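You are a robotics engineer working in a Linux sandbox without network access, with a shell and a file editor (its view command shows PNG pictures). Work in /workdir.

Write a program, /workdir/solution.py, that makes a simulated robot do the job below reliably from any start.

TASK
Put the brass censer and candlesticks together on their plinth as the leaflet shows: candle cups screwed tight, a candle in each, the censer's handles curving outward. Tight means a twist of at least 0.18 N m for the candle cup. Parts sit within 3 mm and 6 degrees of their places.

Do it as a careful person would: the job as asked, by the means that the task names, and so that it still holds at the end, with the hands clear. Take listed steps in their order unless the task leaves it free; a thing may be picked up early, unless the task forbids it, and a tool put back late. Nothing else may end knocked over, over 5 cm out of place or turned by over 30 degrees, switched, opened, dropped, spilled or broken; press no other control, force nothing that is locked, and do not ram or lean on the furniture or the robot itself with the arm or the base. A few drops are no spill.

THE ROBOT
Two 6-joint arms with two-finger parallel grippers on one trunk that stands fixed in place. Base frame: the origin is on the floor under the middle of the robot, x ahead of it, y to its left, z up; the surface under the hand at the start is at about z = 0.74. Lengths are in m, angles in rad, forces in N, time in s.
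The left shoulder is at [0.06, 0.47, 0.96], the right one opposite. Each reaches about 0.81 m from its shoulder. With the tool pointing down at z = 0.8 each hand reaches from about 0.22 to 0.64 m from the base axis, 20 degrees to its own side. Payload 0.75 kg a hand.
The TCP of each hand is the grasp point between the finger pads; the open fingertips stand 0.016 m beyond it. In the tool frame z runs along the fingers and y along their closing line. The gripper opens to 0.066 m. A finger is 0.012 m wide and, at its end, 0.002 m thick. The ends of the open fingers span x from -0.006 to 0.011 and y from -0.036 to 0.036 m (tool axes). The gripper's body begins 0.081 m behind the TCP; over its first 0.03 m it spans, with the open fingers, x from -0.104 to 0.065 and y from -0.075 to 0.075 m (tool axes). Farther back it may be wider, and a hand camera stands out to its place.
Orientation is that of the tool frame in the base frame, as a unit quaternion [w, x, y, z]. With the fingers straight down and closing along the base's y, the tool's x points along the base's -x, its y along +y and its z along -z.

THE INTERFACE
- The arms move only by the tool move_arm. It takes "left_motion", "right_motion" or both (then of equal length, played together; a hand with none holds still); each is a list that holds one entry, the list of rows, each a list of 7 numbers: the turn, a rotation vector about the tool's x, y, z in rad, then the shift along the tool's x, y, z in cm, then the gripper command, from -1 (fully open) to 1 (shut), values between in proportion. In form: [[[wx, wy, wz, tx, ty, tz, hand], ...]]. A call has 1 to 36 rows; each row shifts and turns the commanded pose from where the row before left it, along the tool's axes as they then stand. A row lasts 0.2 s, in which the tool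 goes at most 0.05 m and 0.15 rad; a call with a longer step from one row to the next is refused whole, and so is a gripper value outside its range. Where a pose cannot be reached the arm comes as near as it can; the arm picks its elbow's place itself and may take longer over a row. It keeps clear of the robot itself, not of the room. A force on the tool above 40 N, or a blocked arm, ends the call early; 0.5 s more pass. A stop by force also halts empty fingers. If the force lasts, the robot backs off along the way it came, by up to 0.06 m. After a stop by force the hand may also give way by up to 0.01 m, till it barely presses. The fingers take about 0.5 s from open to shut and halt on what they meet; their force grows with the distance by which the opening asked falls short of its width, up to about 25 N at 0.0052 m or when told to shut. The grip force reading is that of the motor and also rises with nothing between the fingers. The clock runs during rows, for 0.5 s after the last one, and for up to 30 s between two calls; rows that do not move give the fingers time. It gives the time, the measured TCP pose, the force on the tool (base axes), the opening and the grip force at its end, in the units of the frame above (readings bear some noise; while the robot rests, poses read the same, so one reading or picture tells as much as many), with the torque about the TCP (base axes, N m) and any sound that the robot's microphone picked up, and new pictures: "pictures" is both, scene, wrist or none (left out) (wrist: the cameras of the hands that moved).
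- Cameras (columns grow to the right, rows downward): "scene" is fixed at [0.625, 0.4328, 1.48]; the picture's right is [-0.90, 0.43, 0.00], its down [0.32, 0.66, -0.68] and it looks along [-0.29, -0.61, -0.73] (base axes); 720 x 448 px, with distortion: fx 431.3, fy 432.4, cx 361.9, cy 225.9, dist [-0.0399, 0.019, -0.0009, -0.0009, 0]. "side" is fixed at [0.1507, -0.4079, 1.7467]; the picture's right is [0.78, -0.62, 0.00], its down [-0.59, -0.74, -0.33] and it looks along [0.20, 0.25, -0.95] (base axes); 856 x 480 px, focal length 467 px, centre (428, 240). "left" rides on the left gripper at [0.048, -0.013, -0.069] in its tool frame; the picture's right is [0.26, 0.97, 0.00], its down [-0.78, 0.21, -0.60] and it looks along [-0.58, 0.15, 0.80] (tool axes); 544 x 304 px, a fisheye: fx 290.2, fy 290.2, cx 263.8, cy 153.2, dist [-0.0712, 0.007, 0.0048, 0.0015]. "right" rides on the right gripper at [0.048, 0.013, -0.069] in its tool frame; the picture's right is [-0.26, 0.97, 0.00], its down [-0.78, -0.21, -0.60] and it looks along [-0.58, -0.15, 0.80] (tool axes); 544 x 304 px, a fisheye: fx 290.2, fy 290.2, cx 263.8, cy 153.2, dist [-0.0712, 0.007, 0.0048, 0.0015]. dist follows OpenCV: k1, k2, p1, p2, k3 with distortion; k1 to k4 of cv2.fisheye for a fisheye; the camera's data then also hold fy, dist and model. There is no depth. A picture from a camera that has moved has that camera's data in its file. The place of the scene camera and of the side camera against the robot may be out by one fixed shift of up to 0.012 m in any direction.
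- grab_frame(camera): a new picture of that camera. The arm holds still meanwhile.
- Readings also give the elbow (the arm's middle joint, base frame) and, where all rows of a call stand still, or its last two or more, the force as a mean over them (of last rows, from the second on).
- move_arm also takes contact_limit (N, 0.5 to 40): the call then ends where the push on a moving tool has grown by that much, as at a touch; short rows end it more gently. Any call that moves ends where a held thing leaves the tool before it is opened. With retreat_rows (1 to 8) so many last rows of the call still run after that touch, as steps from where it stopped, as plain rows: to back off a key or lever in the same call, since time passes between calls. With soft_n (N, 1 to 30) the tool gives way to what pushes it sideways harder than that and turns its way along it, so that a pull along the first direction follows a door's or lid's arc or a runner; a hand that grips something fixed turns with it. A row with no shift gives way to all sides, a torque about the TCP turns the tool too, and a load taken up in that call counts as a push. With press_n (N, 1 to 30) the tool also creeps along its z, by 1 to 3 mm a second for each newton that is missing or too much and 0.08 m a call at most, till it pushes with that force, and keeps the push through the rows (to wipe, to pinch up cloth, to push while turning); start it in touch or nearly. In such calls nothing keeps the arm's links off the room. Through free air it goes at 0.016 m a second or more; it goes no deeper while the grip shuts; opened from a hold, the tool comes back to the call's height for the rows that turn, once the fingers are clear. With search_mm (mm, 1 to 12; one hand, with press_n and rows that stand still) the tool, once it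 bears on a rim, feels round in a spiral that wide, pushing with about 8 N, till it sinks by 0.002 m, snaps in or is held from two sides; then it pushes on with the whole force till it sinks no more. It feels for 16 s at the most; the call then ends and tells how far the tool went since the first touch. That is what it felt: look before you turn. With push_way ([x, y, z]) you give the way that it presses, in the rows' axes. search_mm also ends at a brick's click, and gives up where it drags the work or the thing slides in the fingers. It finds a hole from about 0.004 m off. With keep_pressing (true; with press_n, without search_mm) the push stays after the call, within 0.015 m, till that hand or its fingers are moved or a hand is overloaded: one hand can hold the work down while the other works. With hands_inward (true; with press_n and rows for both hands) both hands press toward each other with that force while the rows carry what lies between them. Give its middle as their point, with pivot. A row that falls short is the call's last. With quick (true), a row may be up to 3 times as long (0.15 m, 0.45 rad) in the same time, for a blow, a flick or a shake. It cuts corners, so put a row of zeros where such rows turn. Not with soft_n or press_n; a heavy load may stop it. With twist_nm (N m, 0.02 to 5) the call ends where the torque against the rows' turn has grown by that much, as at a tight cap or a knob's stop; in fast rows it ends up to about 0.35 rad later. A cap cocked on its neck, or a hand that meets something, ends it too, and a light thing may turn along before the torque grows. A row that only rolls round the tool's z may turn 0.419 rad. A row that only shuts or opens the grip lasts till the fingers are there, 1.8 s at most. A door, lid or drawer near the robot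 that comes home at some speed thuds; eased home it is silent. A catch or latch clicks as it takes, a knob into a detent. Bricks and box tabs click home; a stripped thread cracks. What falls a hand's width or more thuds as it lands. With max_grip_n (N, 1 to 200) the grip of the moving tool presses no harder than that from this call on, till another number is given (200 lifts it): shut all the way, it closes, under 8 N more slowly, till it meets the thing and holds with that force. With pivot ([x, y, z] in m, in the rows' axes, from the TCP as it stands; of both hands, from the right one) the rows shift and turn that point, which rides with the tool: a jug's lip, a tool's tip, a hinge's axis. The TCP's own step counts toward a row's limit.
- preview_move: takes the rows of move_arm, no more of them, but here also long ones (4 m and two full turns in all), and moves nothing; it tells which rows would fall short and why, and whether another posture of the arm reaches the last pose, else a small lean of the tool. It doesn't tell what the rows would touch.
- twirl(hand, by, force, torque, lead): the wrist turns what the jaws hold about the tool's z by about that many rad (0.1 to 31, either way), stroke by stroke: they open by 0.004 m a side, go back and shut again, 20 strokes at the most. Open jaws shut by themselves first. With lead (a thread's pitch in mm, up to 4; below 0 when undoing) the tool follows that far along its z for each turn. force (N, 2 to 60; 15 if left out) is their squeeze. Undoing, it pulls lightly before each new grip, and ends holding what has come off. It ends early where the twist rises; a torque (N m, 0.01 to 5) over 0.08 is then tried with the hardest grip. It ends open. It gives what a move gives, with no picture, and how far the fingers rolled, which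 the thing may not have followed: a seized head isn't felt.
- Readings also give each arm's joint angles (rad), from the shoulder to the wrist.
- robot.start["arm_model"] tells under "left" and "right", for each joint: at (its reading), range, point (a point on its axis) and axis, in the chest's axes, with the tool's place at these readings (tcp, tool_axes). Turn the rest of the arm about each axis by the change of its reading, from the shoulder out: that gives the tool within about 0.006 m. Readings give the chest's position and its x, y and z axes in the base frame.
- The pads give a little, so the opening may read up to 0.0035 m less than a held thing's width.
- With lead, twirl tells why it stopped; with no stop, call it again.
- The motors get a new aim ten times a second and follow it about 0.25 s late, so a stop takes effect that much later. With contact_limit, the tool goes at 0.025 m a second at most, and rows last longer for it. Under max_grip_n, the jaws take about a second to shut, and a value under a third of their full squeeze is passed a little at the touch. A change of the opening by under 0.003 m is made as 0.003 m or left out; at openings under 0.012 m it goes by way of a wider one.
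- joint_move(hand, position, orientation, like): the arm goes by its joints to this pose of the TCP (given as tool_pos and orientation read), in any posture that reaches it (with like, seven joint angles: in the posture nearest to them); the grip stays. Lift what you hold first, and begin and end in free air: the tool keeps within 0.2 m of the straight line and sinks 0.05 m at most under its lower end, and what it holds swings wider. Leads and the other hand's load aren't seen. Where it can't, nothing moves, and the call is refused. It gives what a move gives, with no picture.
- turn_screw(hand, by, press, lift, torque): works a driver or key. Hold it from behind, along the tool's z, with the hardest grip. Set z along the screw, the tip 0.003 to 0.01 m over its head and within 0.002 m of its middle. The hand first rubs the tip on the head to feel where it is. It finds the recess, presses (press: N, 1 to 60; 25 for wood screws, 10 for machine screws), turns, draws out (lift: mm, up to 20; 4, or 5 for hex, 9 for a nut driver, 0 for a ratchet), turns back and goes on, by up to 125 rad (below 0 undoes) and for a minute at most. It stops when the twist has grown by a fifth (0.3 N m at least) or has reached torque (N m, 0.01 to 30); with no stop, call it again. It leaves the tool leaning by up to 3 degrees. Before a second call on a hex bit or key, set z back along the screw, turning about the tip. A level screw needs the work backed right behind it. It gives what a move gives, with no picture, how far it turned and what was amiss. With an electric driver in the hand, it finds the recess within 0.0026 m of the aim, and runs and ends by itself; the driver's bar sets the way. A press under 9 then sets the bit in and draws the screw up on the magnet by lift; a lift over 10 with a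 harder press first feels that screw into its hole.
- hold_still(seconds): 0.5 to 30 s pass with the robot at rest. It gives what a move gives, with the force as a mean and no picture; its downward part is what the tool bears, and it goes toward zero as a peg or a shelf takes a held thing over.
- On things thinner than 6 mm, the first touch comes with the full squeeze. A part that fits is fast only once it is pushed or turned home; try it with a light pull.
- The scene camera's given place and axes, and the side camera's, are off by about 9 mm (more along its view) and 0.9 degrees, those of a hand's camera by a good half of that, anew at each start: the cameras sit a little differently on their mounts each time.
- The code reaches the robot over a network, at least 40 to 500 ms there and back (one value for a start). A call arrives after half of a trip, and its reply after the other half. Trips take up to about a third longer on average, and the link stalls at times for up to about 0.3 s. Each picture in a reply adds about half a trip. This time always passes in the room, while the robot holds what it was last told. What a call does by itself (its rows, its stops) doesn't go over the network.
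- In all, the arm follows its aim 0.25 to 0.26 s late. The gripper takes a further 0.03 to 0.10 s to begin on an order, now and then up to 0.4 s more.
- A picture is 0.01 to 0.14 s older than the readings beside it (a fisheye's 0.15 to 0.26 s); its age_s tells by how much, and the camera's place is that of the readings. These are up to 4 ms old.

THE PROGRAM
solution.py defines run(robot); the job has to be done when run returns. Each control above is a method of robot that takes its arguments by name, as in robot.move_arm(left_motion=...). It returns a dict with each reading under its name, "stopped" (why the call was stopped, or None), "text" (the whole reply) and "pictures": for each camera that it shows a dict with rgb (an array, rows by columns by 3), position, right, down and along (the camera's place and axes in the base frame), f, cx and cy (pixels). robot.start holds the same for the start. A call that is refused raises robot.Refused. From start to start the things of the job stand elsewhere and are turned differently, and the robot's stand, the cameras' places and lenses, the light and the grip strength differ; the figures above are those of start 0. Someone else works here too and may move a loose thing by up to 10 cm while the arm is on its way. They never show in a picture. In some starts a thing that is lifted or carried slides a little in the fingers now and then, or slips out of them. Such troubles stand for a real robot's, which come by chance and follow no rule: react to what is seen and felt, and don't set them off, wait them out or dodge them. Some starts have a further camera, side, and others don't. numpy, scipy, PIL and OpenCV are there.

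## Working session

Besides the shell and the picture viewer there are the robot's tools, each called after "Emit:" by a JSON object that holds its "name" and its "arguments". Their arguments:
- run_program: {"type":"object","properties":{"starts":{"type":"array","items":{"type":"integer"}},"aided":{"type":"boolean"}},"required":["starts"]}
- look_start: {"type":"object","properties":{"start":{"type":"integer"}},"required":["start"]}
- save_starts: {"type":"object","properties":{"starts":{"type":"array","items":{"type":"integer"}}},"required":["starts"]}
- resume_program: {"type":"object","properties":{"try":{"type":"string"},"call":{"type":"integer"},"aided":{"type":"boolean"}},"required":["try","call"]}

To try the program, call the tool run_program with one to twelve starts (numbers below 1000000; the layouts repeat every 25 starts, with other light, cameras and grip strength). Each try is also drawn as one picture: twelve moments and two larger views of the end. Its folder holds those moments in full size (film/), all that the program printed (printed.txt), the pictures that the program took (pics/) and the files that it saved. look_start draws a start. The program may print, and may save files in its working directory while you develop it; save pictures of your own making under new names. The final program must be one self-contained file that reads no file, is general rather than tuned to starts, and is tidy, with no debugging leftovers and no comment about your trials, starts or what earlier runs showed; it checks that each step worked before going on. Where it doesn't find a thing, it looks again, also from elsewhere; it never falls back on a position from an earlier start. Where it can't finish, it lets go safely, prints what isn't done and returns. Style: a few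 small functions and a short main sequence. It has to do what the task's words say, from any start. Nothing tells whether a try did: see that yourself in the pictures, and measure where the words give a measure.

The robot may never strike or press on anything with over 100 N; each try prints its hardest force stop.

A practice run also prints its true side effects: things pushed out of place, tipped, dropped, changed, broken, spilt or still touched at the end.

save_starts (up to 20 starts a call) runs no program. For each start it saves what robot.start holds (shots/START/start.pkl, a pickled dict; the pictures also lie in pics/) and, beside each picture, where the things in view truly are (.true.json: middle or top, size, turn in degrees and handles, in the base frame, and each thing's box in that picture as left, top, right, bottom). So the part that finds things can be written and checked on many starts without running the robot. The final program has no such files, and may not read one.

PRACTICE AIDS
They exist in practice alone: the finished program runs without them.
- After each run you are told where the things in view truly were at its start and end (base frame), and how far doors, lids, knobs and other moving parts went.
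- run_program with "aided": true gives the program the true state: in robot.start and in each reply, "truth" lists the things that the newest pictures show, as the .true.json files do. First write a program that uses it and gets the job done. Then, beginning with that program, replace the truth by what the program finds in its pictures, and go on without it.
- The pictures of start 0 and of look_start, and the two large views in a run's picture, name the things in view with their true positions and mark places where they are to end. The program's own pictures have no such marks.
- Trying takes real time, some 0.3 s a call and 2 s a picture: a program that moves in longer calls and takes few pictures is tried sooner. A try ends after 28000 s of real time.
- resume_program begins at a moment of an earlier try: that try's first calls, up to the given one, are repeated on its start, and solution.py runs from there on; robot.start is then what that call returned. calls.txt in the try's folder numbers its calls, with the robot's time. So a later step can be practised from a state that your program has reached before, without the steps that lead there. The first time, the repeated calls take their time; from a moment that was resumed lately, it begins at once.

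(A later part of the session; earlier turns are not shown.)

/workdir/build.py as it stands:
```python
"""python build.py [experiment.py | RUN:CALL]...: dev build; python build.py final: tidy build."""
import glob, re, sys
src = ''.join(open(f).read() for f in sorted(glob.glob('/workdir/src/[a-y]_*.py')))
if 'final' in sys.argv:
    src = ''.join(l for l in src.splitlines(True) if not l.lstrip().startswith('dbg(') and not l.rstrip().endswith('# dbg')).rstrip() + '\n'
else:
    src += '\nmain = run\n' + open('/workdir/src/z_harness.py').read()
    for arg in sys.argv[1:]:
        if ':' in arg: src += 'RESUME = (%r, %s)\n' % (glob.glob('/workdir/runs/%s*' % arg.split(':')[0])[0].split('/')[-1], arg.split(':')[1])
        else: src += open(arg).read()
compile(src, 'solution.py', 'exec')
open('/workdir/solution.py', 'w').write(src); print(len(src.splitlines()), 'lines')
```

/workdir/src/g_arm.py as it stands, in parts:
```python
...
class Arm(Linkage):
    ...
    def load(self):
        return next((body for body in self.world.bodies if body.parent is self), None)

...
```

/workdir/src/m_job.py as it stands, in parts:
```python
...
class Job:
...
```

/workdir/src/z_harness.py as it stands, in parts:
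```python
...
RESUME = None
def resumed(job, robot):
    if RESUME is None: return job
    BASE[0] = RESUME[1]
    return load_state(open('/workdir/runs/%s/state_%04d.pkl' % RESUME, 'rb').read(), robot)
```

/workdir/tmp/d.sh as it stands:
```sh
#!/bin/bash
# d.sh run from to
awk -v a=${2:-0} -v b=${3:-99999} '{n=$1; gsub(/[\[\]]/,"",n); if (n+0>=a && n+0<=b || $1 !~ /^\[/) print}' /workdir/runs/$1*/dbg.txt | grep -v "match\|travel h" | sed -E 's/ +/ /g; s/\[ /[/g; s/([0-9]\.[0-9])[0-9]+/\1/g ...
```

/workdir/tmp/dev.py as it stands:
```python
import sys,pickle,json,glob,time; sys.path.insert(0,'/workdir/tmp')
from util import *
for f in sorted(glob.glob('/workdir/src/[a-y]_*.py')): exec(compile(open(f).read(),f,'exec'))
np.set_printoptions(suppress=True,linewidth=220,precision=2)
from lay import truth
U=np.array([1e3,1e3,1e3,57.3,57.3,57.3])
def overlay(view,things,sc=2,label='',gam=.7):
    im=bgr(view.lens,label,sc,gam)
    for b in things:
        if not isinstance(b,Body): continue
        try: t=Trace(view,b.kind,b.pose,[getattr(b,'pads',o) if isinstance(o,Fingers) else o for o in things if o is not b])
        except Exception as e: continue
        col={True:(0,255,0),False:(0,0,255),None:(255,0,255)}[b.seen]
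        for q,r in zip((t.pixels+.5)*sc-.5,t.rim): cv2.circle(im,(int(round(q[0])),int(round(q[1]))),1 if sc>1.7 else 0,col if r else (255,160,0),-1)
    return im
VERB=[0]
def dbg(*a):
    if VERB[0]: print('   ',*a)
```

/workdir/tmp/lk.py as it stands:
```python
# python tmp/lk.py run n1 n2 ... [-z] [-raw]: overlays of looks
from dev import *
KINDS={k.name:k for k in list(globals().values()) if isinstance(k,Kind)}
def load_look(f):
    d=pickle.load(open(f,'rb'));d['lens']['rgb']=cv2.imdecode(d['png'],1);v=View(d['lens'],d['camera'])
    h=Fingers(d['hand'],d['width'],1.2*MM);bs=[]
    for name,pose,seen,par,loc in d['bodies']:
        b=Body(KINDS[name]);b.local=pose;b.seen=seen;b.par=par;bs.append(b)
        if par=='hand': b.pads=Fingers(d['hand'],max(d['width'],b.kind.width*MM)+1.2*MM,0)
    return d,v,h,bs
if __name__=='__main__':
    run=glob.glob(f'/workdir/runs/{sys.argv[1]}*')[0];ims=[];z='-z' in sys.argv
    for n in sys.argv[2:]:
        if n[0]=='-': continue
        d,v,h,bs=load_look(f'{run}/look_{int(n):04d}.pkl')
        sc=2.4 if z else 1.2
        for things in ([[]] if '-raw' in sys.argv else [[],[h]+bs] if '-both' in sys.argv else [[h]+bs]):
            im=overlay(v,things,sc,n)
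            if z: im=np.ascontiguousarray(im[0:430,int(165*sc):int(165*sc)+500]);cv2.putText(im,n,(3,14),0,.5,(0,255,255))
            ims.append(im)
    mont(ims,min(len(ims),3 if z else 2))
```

Emit:
{"name": "resume_program", "arguments": {"try": "014_start0", "call": 221}}

```text
start 0: the program ran to its end; ended at 439 s after 0 calls; force stops 0; side effects: none; picture: runs/015_start0/film.png
truly, at the start (base frame, m): rosewood plinth middle [0.454, -0.192, 0.753], turned -100.0 degrees; candlestick foot middle [0.321, 0.184, 0.796], turned -92.0 degrees; candlestick stem middle [0.497, 0.201, 0.772], turned -92.0 degrees; drip pan middle [0.404, 0.18, 0.75], turned -92.0 degrees; red candle middle [0.543, 0.15, 0.777], turned -92.0 degrees; candlestick foot middle [0.317, 0.074, 0.796], turned -92.0 degrees; candlestick stem middle [0.491, 0.042, 0.772], turned -92.0 degrees; drip pan middle [0.4, 0.07, 0.75], turned -92.0 degrees; red candle middle [0.541, 0.09, 0.777], turned -92.0 degrees; censer pedestal middle [0.325, -0.451, 0.767], turned -93.0 degrees; censer bowl middle [0.39, -0.549, 0.769], turned -93.0 degrees; censer handle middle [0.415, -0.449, 0.776], turned -93.0 degrees; censer handle middle [0.475, -0.452, 0.776], turned -93.0 degrees; censer lid middle [0.473, -0.543, 0.765], turned -48.0 degrees; lotus bud finial middle [0.319, -0.612, 0.76], turned 78.0 degrees; candle cup middle [0.48, 0.147, 0.758], turned -92.0 degrees
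truly, at the end (base frame, m): rosewood plinth middle [0.454, -0.192, 0.753], turned -100.0 degrees; candlestick foot middle [0.321, 0.184, 0.796], turned -92.0 degrees; candlestick stem middle [0.497, 0.201, 0.772], turned -92.0 degrees; drip pan middle [0.404, 0.18, 0.75], turned -92.0 degrees; red candle middle [0.543, 0.15, 0.777], turned -92.0 degrees; candlestick foot middle [0.317, 0.074, 0.796], turned -92.0 degrees; candlestick stem middle [0.491, 0.042, 0.772], turned -92.0 degrees; drip pan middle [0.4, 0.07, 0.75], turned -92.0 degrees; red candle middle [0.541, 0.09, 0.777], turned -92.0 degrees; censer pedestal middle [0.453, -0.192, 0.783], turned -100.0 degrees; censer bowl middle [0.453, -0.193, 0.819], turned -98.0 degrees; censer handle middle [0.459, -0.145, 0.844], turned 82.0 degrees; censer handle middle [0.475, -0.452, 0.776], turned -93.0 degrees; censer lid middle [0.474, -0.543, 0.765], turned -48.0 degrees; lotus bud finial middle [0.319, -0.612, 0.76], turned 78.0 degrees; candle cup middle [0.48, 0.147, 0.758], turned -92.0 degrees
 1424, in run
    job = Job(robot)
  File "solution.py", line 1344, in __init__
    self.left, self.right = self.arms = [Arm(robot, self.world, side) for side in ('left', 'right')]
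                                         ~~~^^^^^^^^^^^^^^^^^^^^^^^^^
  File "solution.py", line 753, in __init__
    picture = robot.start['pictures'][side]
              ~~~~~~~~~~~~~~~~~~~~~~~^^^^^^
KeyError: 'left'

real 0 s, cpu 0 s, calls 0
```

```bash
cd /workdir; python - <<'E'
p='src/m_job.py'; s=open(p).read()
s=s.replace("    job = Job(robot)\n    job = resumed(job, robot)  # dbg\n","    job = Job(robot)\n")
open(p,'w').write(s)
p='build.py'; s=open(p).read()
s=s.replace("    src += '\\nmain = run\\n'","    src = src.replace('job = Job(robot)', 'job = resumed(robot)')\n    src += '\\nmain = run\\n'")
open(p,'w').write(s)
p='src/z_harness.py'; s=open(p).read()
s=s.replace("def resumed(job, robot):\n    if RESUME is None: return job","def resumed(robot):\n    if RESUME is None: return Job(robot)")
open(p,'w').write(s)
E
python build.py 014:221
```

```text
1489 lines
```

Emit:
{"name": "resume_program", "arguments": {"try": "014_start0", "call": 221}}

```text
start 0: the program ran to its end; ended at 1959 s after 869 calls; force stops 0; side effects: alt cup2 is still touched; picture: runs/016_start0/film.png
truly, at the start (base frame, m): rosewood plinth middle [0.454, -0.192, 0.753], turned -100.0 degrees; candlestick foot middle [0.321, 0.184, 0.796], turned -92.0 degrees; candlestick stem middle [0.497, 0.201, 0.772], turned -92.0 degrees; drip pan middle [0.404, 0.18, 0.75], turned -92.0 degrees; red candle middle [0.543, 0.15, 0.777], turned -92.0 degrees; candlestick foot middle [0.317, 0.074, 0.796], turned -92.0 degrees; candlestick stem middle [0.491, 0.042, 0.772], turned -92.0 degrees; drip pan middle [0.4, 0.07, 0.75], turned -92.0 degrees; red candle middle [0.541, 0.09, 0.777], turned -92.0 degrees; censer pedestal middle [0.325, -0.451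, 0.767], turned -93.0 degrees; censer bowl middle [0.39, -0.549, 0.769], turned -93.0 degrees; censer handle middle [0.415, -0.449, 0.776], turned -93.0 degrees; censer handle middle [0.475, -0.452, 0.776], turned -93.0 degrees; censer lid middle [0.473, -0.543, 0.765], turned -48.0 degrees; lotus bud finial middle [0.319, -0.612, 0.76], turned 78.0 degrees; candle cup middle [0.48, 0.147, 0.758], turned -92.0 degrees
truly, at the end (base frame, m): rosewood plinth middle [0.454, -0.192, 0.753], turned -100.0 degrees; candlestick foot middle [0.434, -0.303, 0.812], turned 170.0 degrees; candlestick stem middle [0.434, -0.302, 0.815], turned -108.0 degrees; drip pan middle [0.434, -0.302, 0.849], turned -142.0 degrees; red candle middle [0.54, 0.15, 0.777], turned -93.0 degrees; candlestick foot middle [0.473, -0.082, 0.812], turned -100.0 degrees; candlestick stem middle [0.472, -0.083, 0.815], turned 150.0 degrees; drip pan middle [0.473, -0.082, 0.849], turned -145.0 degrees; red candle middle [0.537, 0.091, 0.777], turned -93.0 degrees; censer pedestal middle [0.453, -0.192, 0.783], turned -100.0 degrees; censer bowl middle [0.453, -0.193, 0.819], turned -98.0 degrees; censer handle middle [0.459, -0.145, 0.844], turned 82.0 degrees; censer handle middle [0.472, -0.471, 0.757], turned 87.0 degrees; censer lid middle [0.452, -0.193, 0.859], turned 18.0 degrees; lotus bud finial middle [0.452, -0.193, 0.885], turned 141.0 degrees; candle cup middle [0.477, 0.148, 0.758], turned -93.0 degrees
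real 1600 s, cpu 45 s, calls 869
```

```bash
cd /workdir; tmp/d.sh 016 221 | grep -v " look \|File\|\^\^\|self\.\| line \| down \|hover\|pick off\|state" | cut -c1-100
```

```text
[221] plan right handle pitch 0 strain 0.7
[234] closed 11.0 25.3 [-0.3 0.3 -0.0 -0.1 0.0 -0.0]
[235] in hand True [0.2 -0.1 -0.0 0.9 -0.1 0.5] 11.0
[237] STOP move_arm stopped in row 1 (right hand): the held thing left the tool; the commanded pose 
[237] in hand False [0.2 -0.1 -0.0 0.9 -0.1 0.5] 0.0
[256] lowered 0 [-3.8 -2.4 -5.7 -0.9 0.8 0.0]
[260] left False [-3.7 -2.3 -5.6 -0.9 0.8 0.0]
[260] plan right lid pitch 0 strain 0.0
[271] closed 5.1 25.4 [0.5 -0.1 0.3 -0.0 0. -0. ]
[272] in hand True [0. -0.1 -0.2 0.6 -0.2 0.0] 5.1
[274] in hand True [0.0 -0.1 -0.3 0.8 -0.2 0.0] 5.1
[298] lowered 0 [-1.7 -0.3 -0.3 -0.7 1.2 -0.4]
[302] left True [-0.8 -0.3 -0.9 -0.1 0.0 -0.4]
[302] plan right finial pitch 0 strain 0.2
[317] closed 19.0 24.8 [0.4 -0.1 0.5 -0.1 -0.1 0.0]
[318] in hand False [0. 0. 0. 0. 0. 0.] 19.0
[320] in hand True [-0.6 0.2 -0.5 -0.2 -0.4 0.0] 19.0
[341] lowered 0 [-1.1 -0.3 2.8 0.0 -0.1 0.0]
[345] left None [-1.0 -0.0 4.2 0.1 -1.1 -0. ]
[345] plan right candlestick foot pitch 10 strain 1.6
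[345] spot [278. -40. 742.]
[345] plan left candlestick foot pitch 0 strain 0.0
[363] closed 6.1 24.9 [0.3 0.0 0.0 -0.1 -0.0 0.1]
[364] in hand True [-0.2 0.0 -0.0 0.0 -0.4 0.1] 6.1
[366] in hand True [-0.2 0.0 -0.0 -0.0 -0.5 0.1] 6.1
[383] lowered 0 [-2.5 2.2 2.2 0.6 0.2 0.3]
[387] left True [-2.8 2.1 1.6 -0.7 0.5 0.5]
[390] plan right candlestick foot pitch 0 strain 0.5
[403] closed 6.1 25.3 [-0.0 0. -0.3 0.1 0.0 -0. ]
[404] in hand True [0.2 -0.4 0.1 0.0 0.0 0.4] 6.1
[406] in hand True [0.2 -0.5 0.2 0.1 0.1 0.4] 6.1
[428] lowered 0 [-1.2 -2.3 -0.8 -0.6 0.4 0.1]
[432] left True [-0.0 -1.1 -0.3 -0.0 -0.7 -0.3]
[432] plan right candlestick foot pitch 40 strain 4.6
[432] spot [278. -40. 742.]
[432] plan left candlestick foot pitch 0 strain 0.0
[448] closed 6.1 24.7 [-0.6 0.2 -0.2 0.1 -0.0 -0.0]
[449] in hand True [0.1 0.1 0.0 -0.0 -0.2 -0.5] 6.1
[451] in hand True [0.0 0.2 0.0 -0.1 -0.2 -0.4] 6.1
[469] lowered 0 [-1.6 4.0 1.9 0.8 0.0 0.0]
[473] left True [-2.0 4.0 1.9 -0.7 0.5 0.3]
[476] plan right candlestick foot pitch 0 strain 0.6
[488] closed 6.1 25.0 [0.4 0.3 -0.3 0.1 -0.1 -0. ]
[489] in hand True [-0.3 -0.7 0.1 0.1 0.4 0.8] 6.1
[491] in hand True [-0.2 -0.8 0.2 0.1 0.5 0.8] 6.1
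[513] lowered 0 [-0.1 -0.1 -1.8 0.1 0.7 -0.7 ]
[517] left True [-0.2 -0.6 -2.1 -0.3 0.8 -0.5]
[517] plan right stem pitch 30 strain 4.0
[517] spot [278. -40. 742.]
[517] plan left stem pitch 10 strain 1.2
[532] closed 27.4 24.8 [0.8 -0.7 3.6 0.1 -0.1 0.2]
[533] in hand True [-0.1 -0.2 -0.2 -0.0 -0.1 0. ] 27.4
[535] in hand True [-0.1 -0.1 -0.3 -0.0 -0.1 0.0] 27.4
[550] lowered 0 [-0.1 1.2 4.6 -0.3 -0.4 -0.7]
[554] left True [-0.0 1.8 1.8 0.8 1.4 -0.7]
[557] plan right stem pitch 0 strain 0.3
[569] closed 27.4 25.3 [0.1 -0.1 0.0 -0.0 0.1 -0.2]
[570] in hand True [0.1 0.2 0.0 -0.1 0.5 0.0] 27.4
[572] in hand True [0.5 0.3 -0.0 -0.2 0.9 0. ] 27.4
[596] lowered 0 [1.3 -0.7 78.8 -0.1 -0.3 -0.2]
[638] lowered 1 [-0.5 0.7 -0.2 0.1 -0.0 -0.4]
[642] left True [-0.5 0.1 -0.0 0.9 0.1 -0.4]
[642] plan right stem pitch 40 strain 105.9
[642] spot [278. -40. 742.]
[642] plan left stem pitch 0 strain 0.1
[658] closed 25.4 24.5 [0.0 0.6 0.4 0.0 0.0 0.1]
[659] in hand True [-0.6 -0.0 -0.0 0.1 0.0 -0. ] 25.4
[661] in hand True [-0.6 -0.0 -0. 0.2 0.1 -0. ] 25.4
[678] lowered 0 [1.2 1.9 2.1 0.8 -0.1 -0.0]
[682] left True [1.6 1.8 1.4 0.1 0.7 -0.0]
[685] plan right stem pitch 0 strain 0.2
[696] closed 25.4 24.4 [0.2 0.2 -0.0 0.1 -0.0 -0.0]
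[697] in hand True [1.0 0.6 -0.2 -0.5 0.8 -0.0] 25.4
[699] in hand True [1.1 0.6 -0.4 -0.5 0.9 -0.0] 25.4
[719] lowered 0 [-0.3 0.5 66.7 0.0 -0.4 -0.2]
[731] lowered 1 [-0.6 -0.4 66.9 0.0 -0.5 0.0]
[766] lowered 2 [-0.5 -0.2 0.1 -0.1 0.0 -0.2 ]
[770] left True [-0.4 -0.0 0.0 -0.2 1.4 -0.3]
[770] plan right drip pan pitch 20 strain 2.3
[770] spot [278. -40. 742.]
[770] plan left drip pan pitch 0 strain 0.3
[784] closed 57.3 24.9 [-0.3 -0.1 0.1 0.1 -0.0 0.0]
[785] in hand False [0. 0. 0. 0. 0. 0.] 57.3
[787] in hand False [0. 0. 0. 0. 0. 0.] 57.3
[802] lowered 0 [-0.9 1.0 3.7 0.4 0.1 -0.1]
[806] left True [-0.6 1.2 3.9 -0.3 0.0 -0.1]
[809] plan right drip pan pitch 0 strain 0.1
[826] closed 55.6 24.7 [0.3 0.5 -0.0 0.2 -0.1 0.0]
[827] in hand True [-0.5 0.1 -0.1 -0.2 -0.0 -0. ] 55.6
[829] in hand True [-0.5 0.2 -0.1 -0.2 -0.1 -0. ] 55.6
[849] lowered 0 [0.2 1.3 13.9 0.3 -0.5 -0.1]
[866] lowered 1 [1.5 0.2 13.6 0.6 -0.6 -0.2]
[877] lowered 2 [-0.0 1.2 13.8 0.3 -0.4 0.1]
[891] lowered 3 [-0.1 1.2 13.5 0.5 -0.4 0.0]
[910] lowered 4 [0.4 0.1 3.2 0.3 -0.2 0.2 ]
[931] lowered 5 [0.8 0.3 2.8 0.2 -0.0 0.0]
[935] left True [0.6 -0.0 2.9 -0.3 0.8 0.0]
[935] plan right drip pan pitch 40 strain 47.8
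[935] spot [278. -40. 742.]
[935] plan left drip pan pitch 0 strain 0.2
[952] closed 57.0 24.9 [-0.1 0.0 0.1 0.0 0.1 -0.0]
[953] in hand False [0. 0. 0. 0. 0. 0.] 57.0
[955] in hand False [0. 0. 0. 0. 0. 0.] 57.0
[969] lowered 0 [-2.5 -1.0 3.1 -0.0 0.3 -0.0]
[973] left True [-2.3 -0.9 3.8 -0.1 -0.1 -0.0]
[976] plan right drip pan pitch 0 strain 0.1
[989] closed 56.1 25.0 [0.5 -0.6 0.2 -0. 0.0 -0. ]
[990] in hand True [-0.6 0.3 -0.1 -0.0 -0.0 0. ] 56.1
[992] in hand True [-0.6 0.3 -0.1 -0.0 -0.1 0. ] 56.1
[1014] lowered 0 [0.5 -0.0 4.0 0. 0.0 0.4]
[1018] left True [0.6 0.2 4.2 -0.9 1.4 0.5]
[1018] plan right candle cup pitch 40 strain 4.8
[1018] spot [278. -40. 742.]
[1018] plan left candle cup pitch 0 strain 0.4
[1035] closed 24.6 24.8 [-1.3 -1.1 0.6 0.1 0.0 0.1]
[1036] in hand True [0.3 0.1 -0.3 -0.1 0.2 0.0] 24.6
[1038] in hand True [0.5 -0.0 -0.5 0.1 0.4 -0.0] 24.6
[1051] lowered 0 [-2.1 3.2 2.7 0.8 0.6 -0.2]
[1055] left True [-1.6 3.3 3.6 1.5 1.6 -0.2]
[1058] plan right candle cup pitch 0 strain 0.1
[1070] closed 24.2 25.0 [1.1 -0.4 0.2 -0.2 0.1 -0.0]
[1071] in hand True [-0.1 0.1 -0.2 0.2 0.9 -0. ] 24.2
[1073] in hand True [-0.2 0.1 -0.2 0.3 1.0 -0.0] 24.2
[1090] lowered 0 [0.3 0.0 5.9 0.2 -0.1 -0.0]
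```

View /workdir/runs/016_start0/film.png

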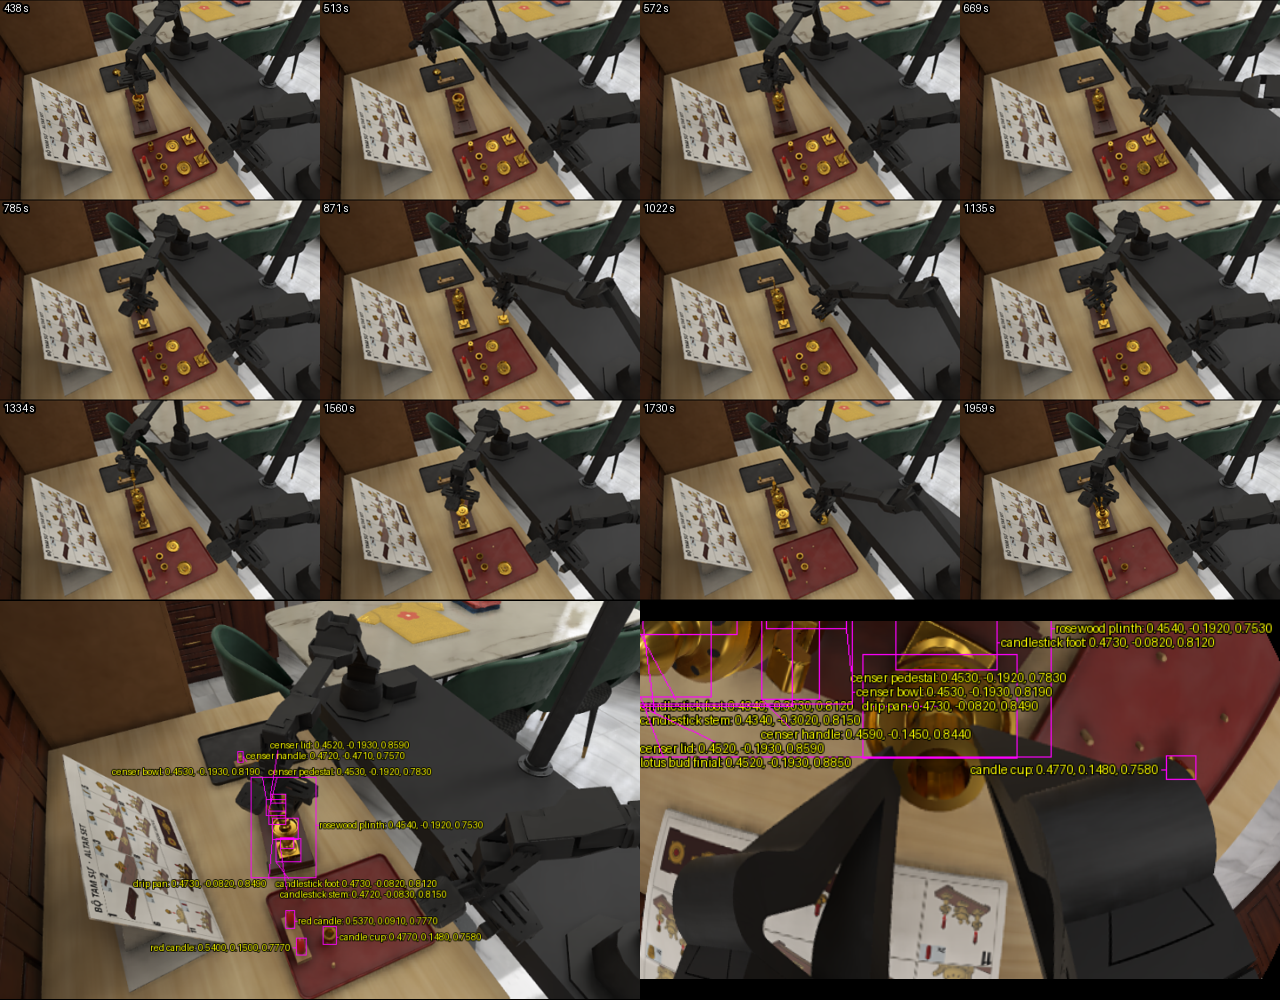

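```bash
cd /workdir; sed -n '1,2p;233,238p' runs/016_start0/calls.txt; tail -2 runs/016_start0/calls.txt; ls runs/016_start0/state*|tail -2; python - <<'E'
import pickle
s,L=pickle.load(open('/workdir/runs/016_start0/log.pkl','rb'))
for i in (234,235,236,237,238): r=L[i-222][2];print(i,r['clock'],{k[6:]:v for k,v in r.items() if k.startswith('right_') and k[6:] in('tool_pos','contact_force','gripper_width','finger_force')},[k for k in r if 'sound' in k or 'hear' in k])
print(set(l.split(':')[0] for _,_,r in L for l in r['text'].split('\n')))
E
tmp/d.sh 016 1073 | cut -c1-120; python tmp/lk.py 016 235 237 1073 1083 1090 341 849 910 596 -z 2>&1 | tail -1; ls runs/016_start0/look_10[789]*
```

```text
1 0.9 s joint_move
2 2.5 s move_arm
233 463.0 s move_arm
234 464.9 s move_arm
235 465.9 s move_arm
236 468.4 s move_arm
237 469.6 s move_arm
238 472.3 s move_arm
1089 1957.3 s move_arm
1090 1958.3 s move_arm
runs/016_start0/state_1018.pkl
runs/016_start0/state_1090.pkl
234 464.9 {'tool_pos': [0.4763, -0.4489, 0.7993], 'contact_force': [6.1, -0.7, -0.6], 'gripper_width': 0.011, 'finger_force': 25.3} []
235 465.9 {'tool_pos': [0.4762, -0.4488, 0.7993], 'contact_force': [5.3, -0.8, 0.6], 'gripper_width': 0.011, 'finger_force': 24.9} []
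236 468.4 {'tool_pos': [0.4753, -0.4499, 0.8338], 'contact_force': [-1.0, -0.5, -8.1], 'gripper_width': 0.012, 'finger_force': 0.0} []
237 469.6 {'tool_pos': [0.4756, -0.4497, 0.8346], 'contact_force': [1.1, -0.8, 0.4], 'gripper_width': 0.0, 'finger_force': 19.6} []
238 472.3 {'tool_pos': [0.4755, -0.4506, 0.9289], 'contact_force': [-0.3, 1.9, -7.1], 'gripper_width': 0.0, 'finger_force': 19.7} []
{'left_moment', 'left_elbow', 'left_gripper_width', 'right_moment', 'right_finger_force', 'right_elbow', 'left_finger_force', 'right_mean force', 'chest position', 'left_joint angles', "left joints allow a turn about the tool's z of", 'right_gripper_width', 'clock', 'chest axes', 'right_tool_pos', 'right_contact_force', "right joints allow a turn about the tool's z of", 'right_orientation', 'left_orientation', 'left_tool_pos', 'left_mean force', 'left_contact_force', 'stopped in row 1 (right hand)', 'right_joint angles'}
[1073] look r [0.1 -0.3 -0.2 0.1 0.1 -0.1] pan+73/37 cup+68/56
[1073] in hand True [-0.2 0.1 -0.2 0.3 1.0 -0.0] 24.2
[1077] look r [0.2 -0.3 -0.9 -0.1 0.2 -0.5] bowl+84/99 pan+66/99 cup+66/61
[1079] look r [-0.5 0. -0.1 0. 0. 0. ] bowl+78/93 fini+79/90 lid+80/64 hand+68/95 pan+70/98 cup+66/81 foot+78/96
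[1080] hover off [0.3 0.1 2.2 -0. -0.1 0.2 ]
[1081] look r [-0.3 0. 0.4 0.1 0. 0. ] bowl+70/95 fini+76/78 lid+81/49 hand+59/93 pan+69/94 cup+64/78 foot+78/95
[1082] hover off [-0.2 -0.6 0.6 0.0 0.0 0.0]
[1083] look r [0.2 -0.3 -0.1 -0. 0.1 0. ] bowl+70/82 fini+70/79 lid+78/58 hand+67/99 pan+69/96 cup+65/79 foot+75/97
[1083] line [0.5 -1.7]
[1084] line [0.2 -0.1]
[1085] down [-0.4 -0.2 7.2 -0.1 0.4 0.0] [-0. -6. -5. -2. -0. 2.]
[1086] down [0.2 0.1 6.0 -0. -0.4 0.0] [-3. 6. 1. 4. -0. -1.]
[1087] down [0.8 0.3 5.7 0.2 -0.6 -0.1] [0. 8. -3. 5. 6. -5.]
[1088] down [0.3 0.0 5.8 0.2 -0.2 -0.0] [2. 10. -3. -1. -2. -0.]
[1090] look r [0.2 -0.3 0.1 0.2 0.1 -0. ] bowl+74/81 lid+77/45 hand+75/99 pan+71/95 cup+63/77 foot+73/97
[1090] lowered 0 [0.3 0.0 5.9 0.2 -0.1 -0.0]
[1090] state saved cup on
runs/016_start0/look_1071.pkl
runs/016_start0/look_1073.pkl
runs/016_start0/look_1077.pkl
runs/016_start0/look_1079.pkl
runs/016_start0/look_1081.pkl
runs/016_start0/look_1083.pkl
runs/016_start0/look_1090.pkl
```

```bash
cd /workdir; ls; wc -l src/*.py; ls runs
```

```text
build.py
pics
runs
shots
solution.py
src
start0
tmp
   74 src/a_geom.py
  137 src/b_shape.py
   72 src/c_parts.py
   71 src/d_view.py
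  138 src/e_fit.py
  121 src/f_world.py
  311 src/g_arm.py
   60 src/h_travel.py
   97 src/i_find.py
   75 src/j_search.py
  182 src/k_handle.py
   99 src/m_job.py
   49 src/z_harness.py
 1486 total
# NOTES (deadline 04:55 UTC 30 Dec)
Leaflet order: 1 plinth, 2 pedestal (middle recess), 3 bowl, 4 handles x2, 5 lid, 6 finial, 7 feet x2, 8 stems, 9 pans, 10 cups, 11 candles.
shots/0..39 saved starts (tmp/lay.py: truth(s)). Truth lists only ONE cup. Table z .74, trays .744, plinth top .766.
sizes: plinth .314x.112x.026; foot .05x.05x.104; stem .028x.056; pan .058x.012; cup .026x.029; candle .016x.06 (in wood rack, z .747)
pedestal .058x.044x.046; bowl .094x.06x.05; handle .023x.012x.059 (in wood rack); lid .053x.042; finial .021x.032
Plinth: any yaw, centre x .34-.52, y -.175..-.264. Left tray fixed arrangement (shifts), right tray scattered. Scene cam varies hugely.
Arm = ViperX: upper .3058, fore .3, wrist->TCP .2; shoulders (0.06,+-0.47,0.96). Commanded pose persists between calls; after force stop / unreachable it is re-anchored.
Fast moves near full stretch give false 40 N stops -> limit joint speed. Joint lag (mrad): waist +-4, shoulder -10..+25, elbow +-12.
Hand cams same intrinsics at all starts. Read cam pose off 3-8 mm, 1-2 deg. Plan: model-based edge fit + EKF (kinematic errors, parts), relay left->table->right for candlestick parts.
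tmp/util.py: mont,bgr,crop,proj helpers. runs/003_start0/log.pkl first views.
Avoid wrist singularity (wrist pitch joint < .3): it flips and arm goes wild. Real time ~2 s/picture.
003_start0
004_start25
005_start25
006_start2
009_start10
010_start1
010_start12
010_start7
011_start0
012_start0
013_start0
014_start0
015_start0
016_start0
```

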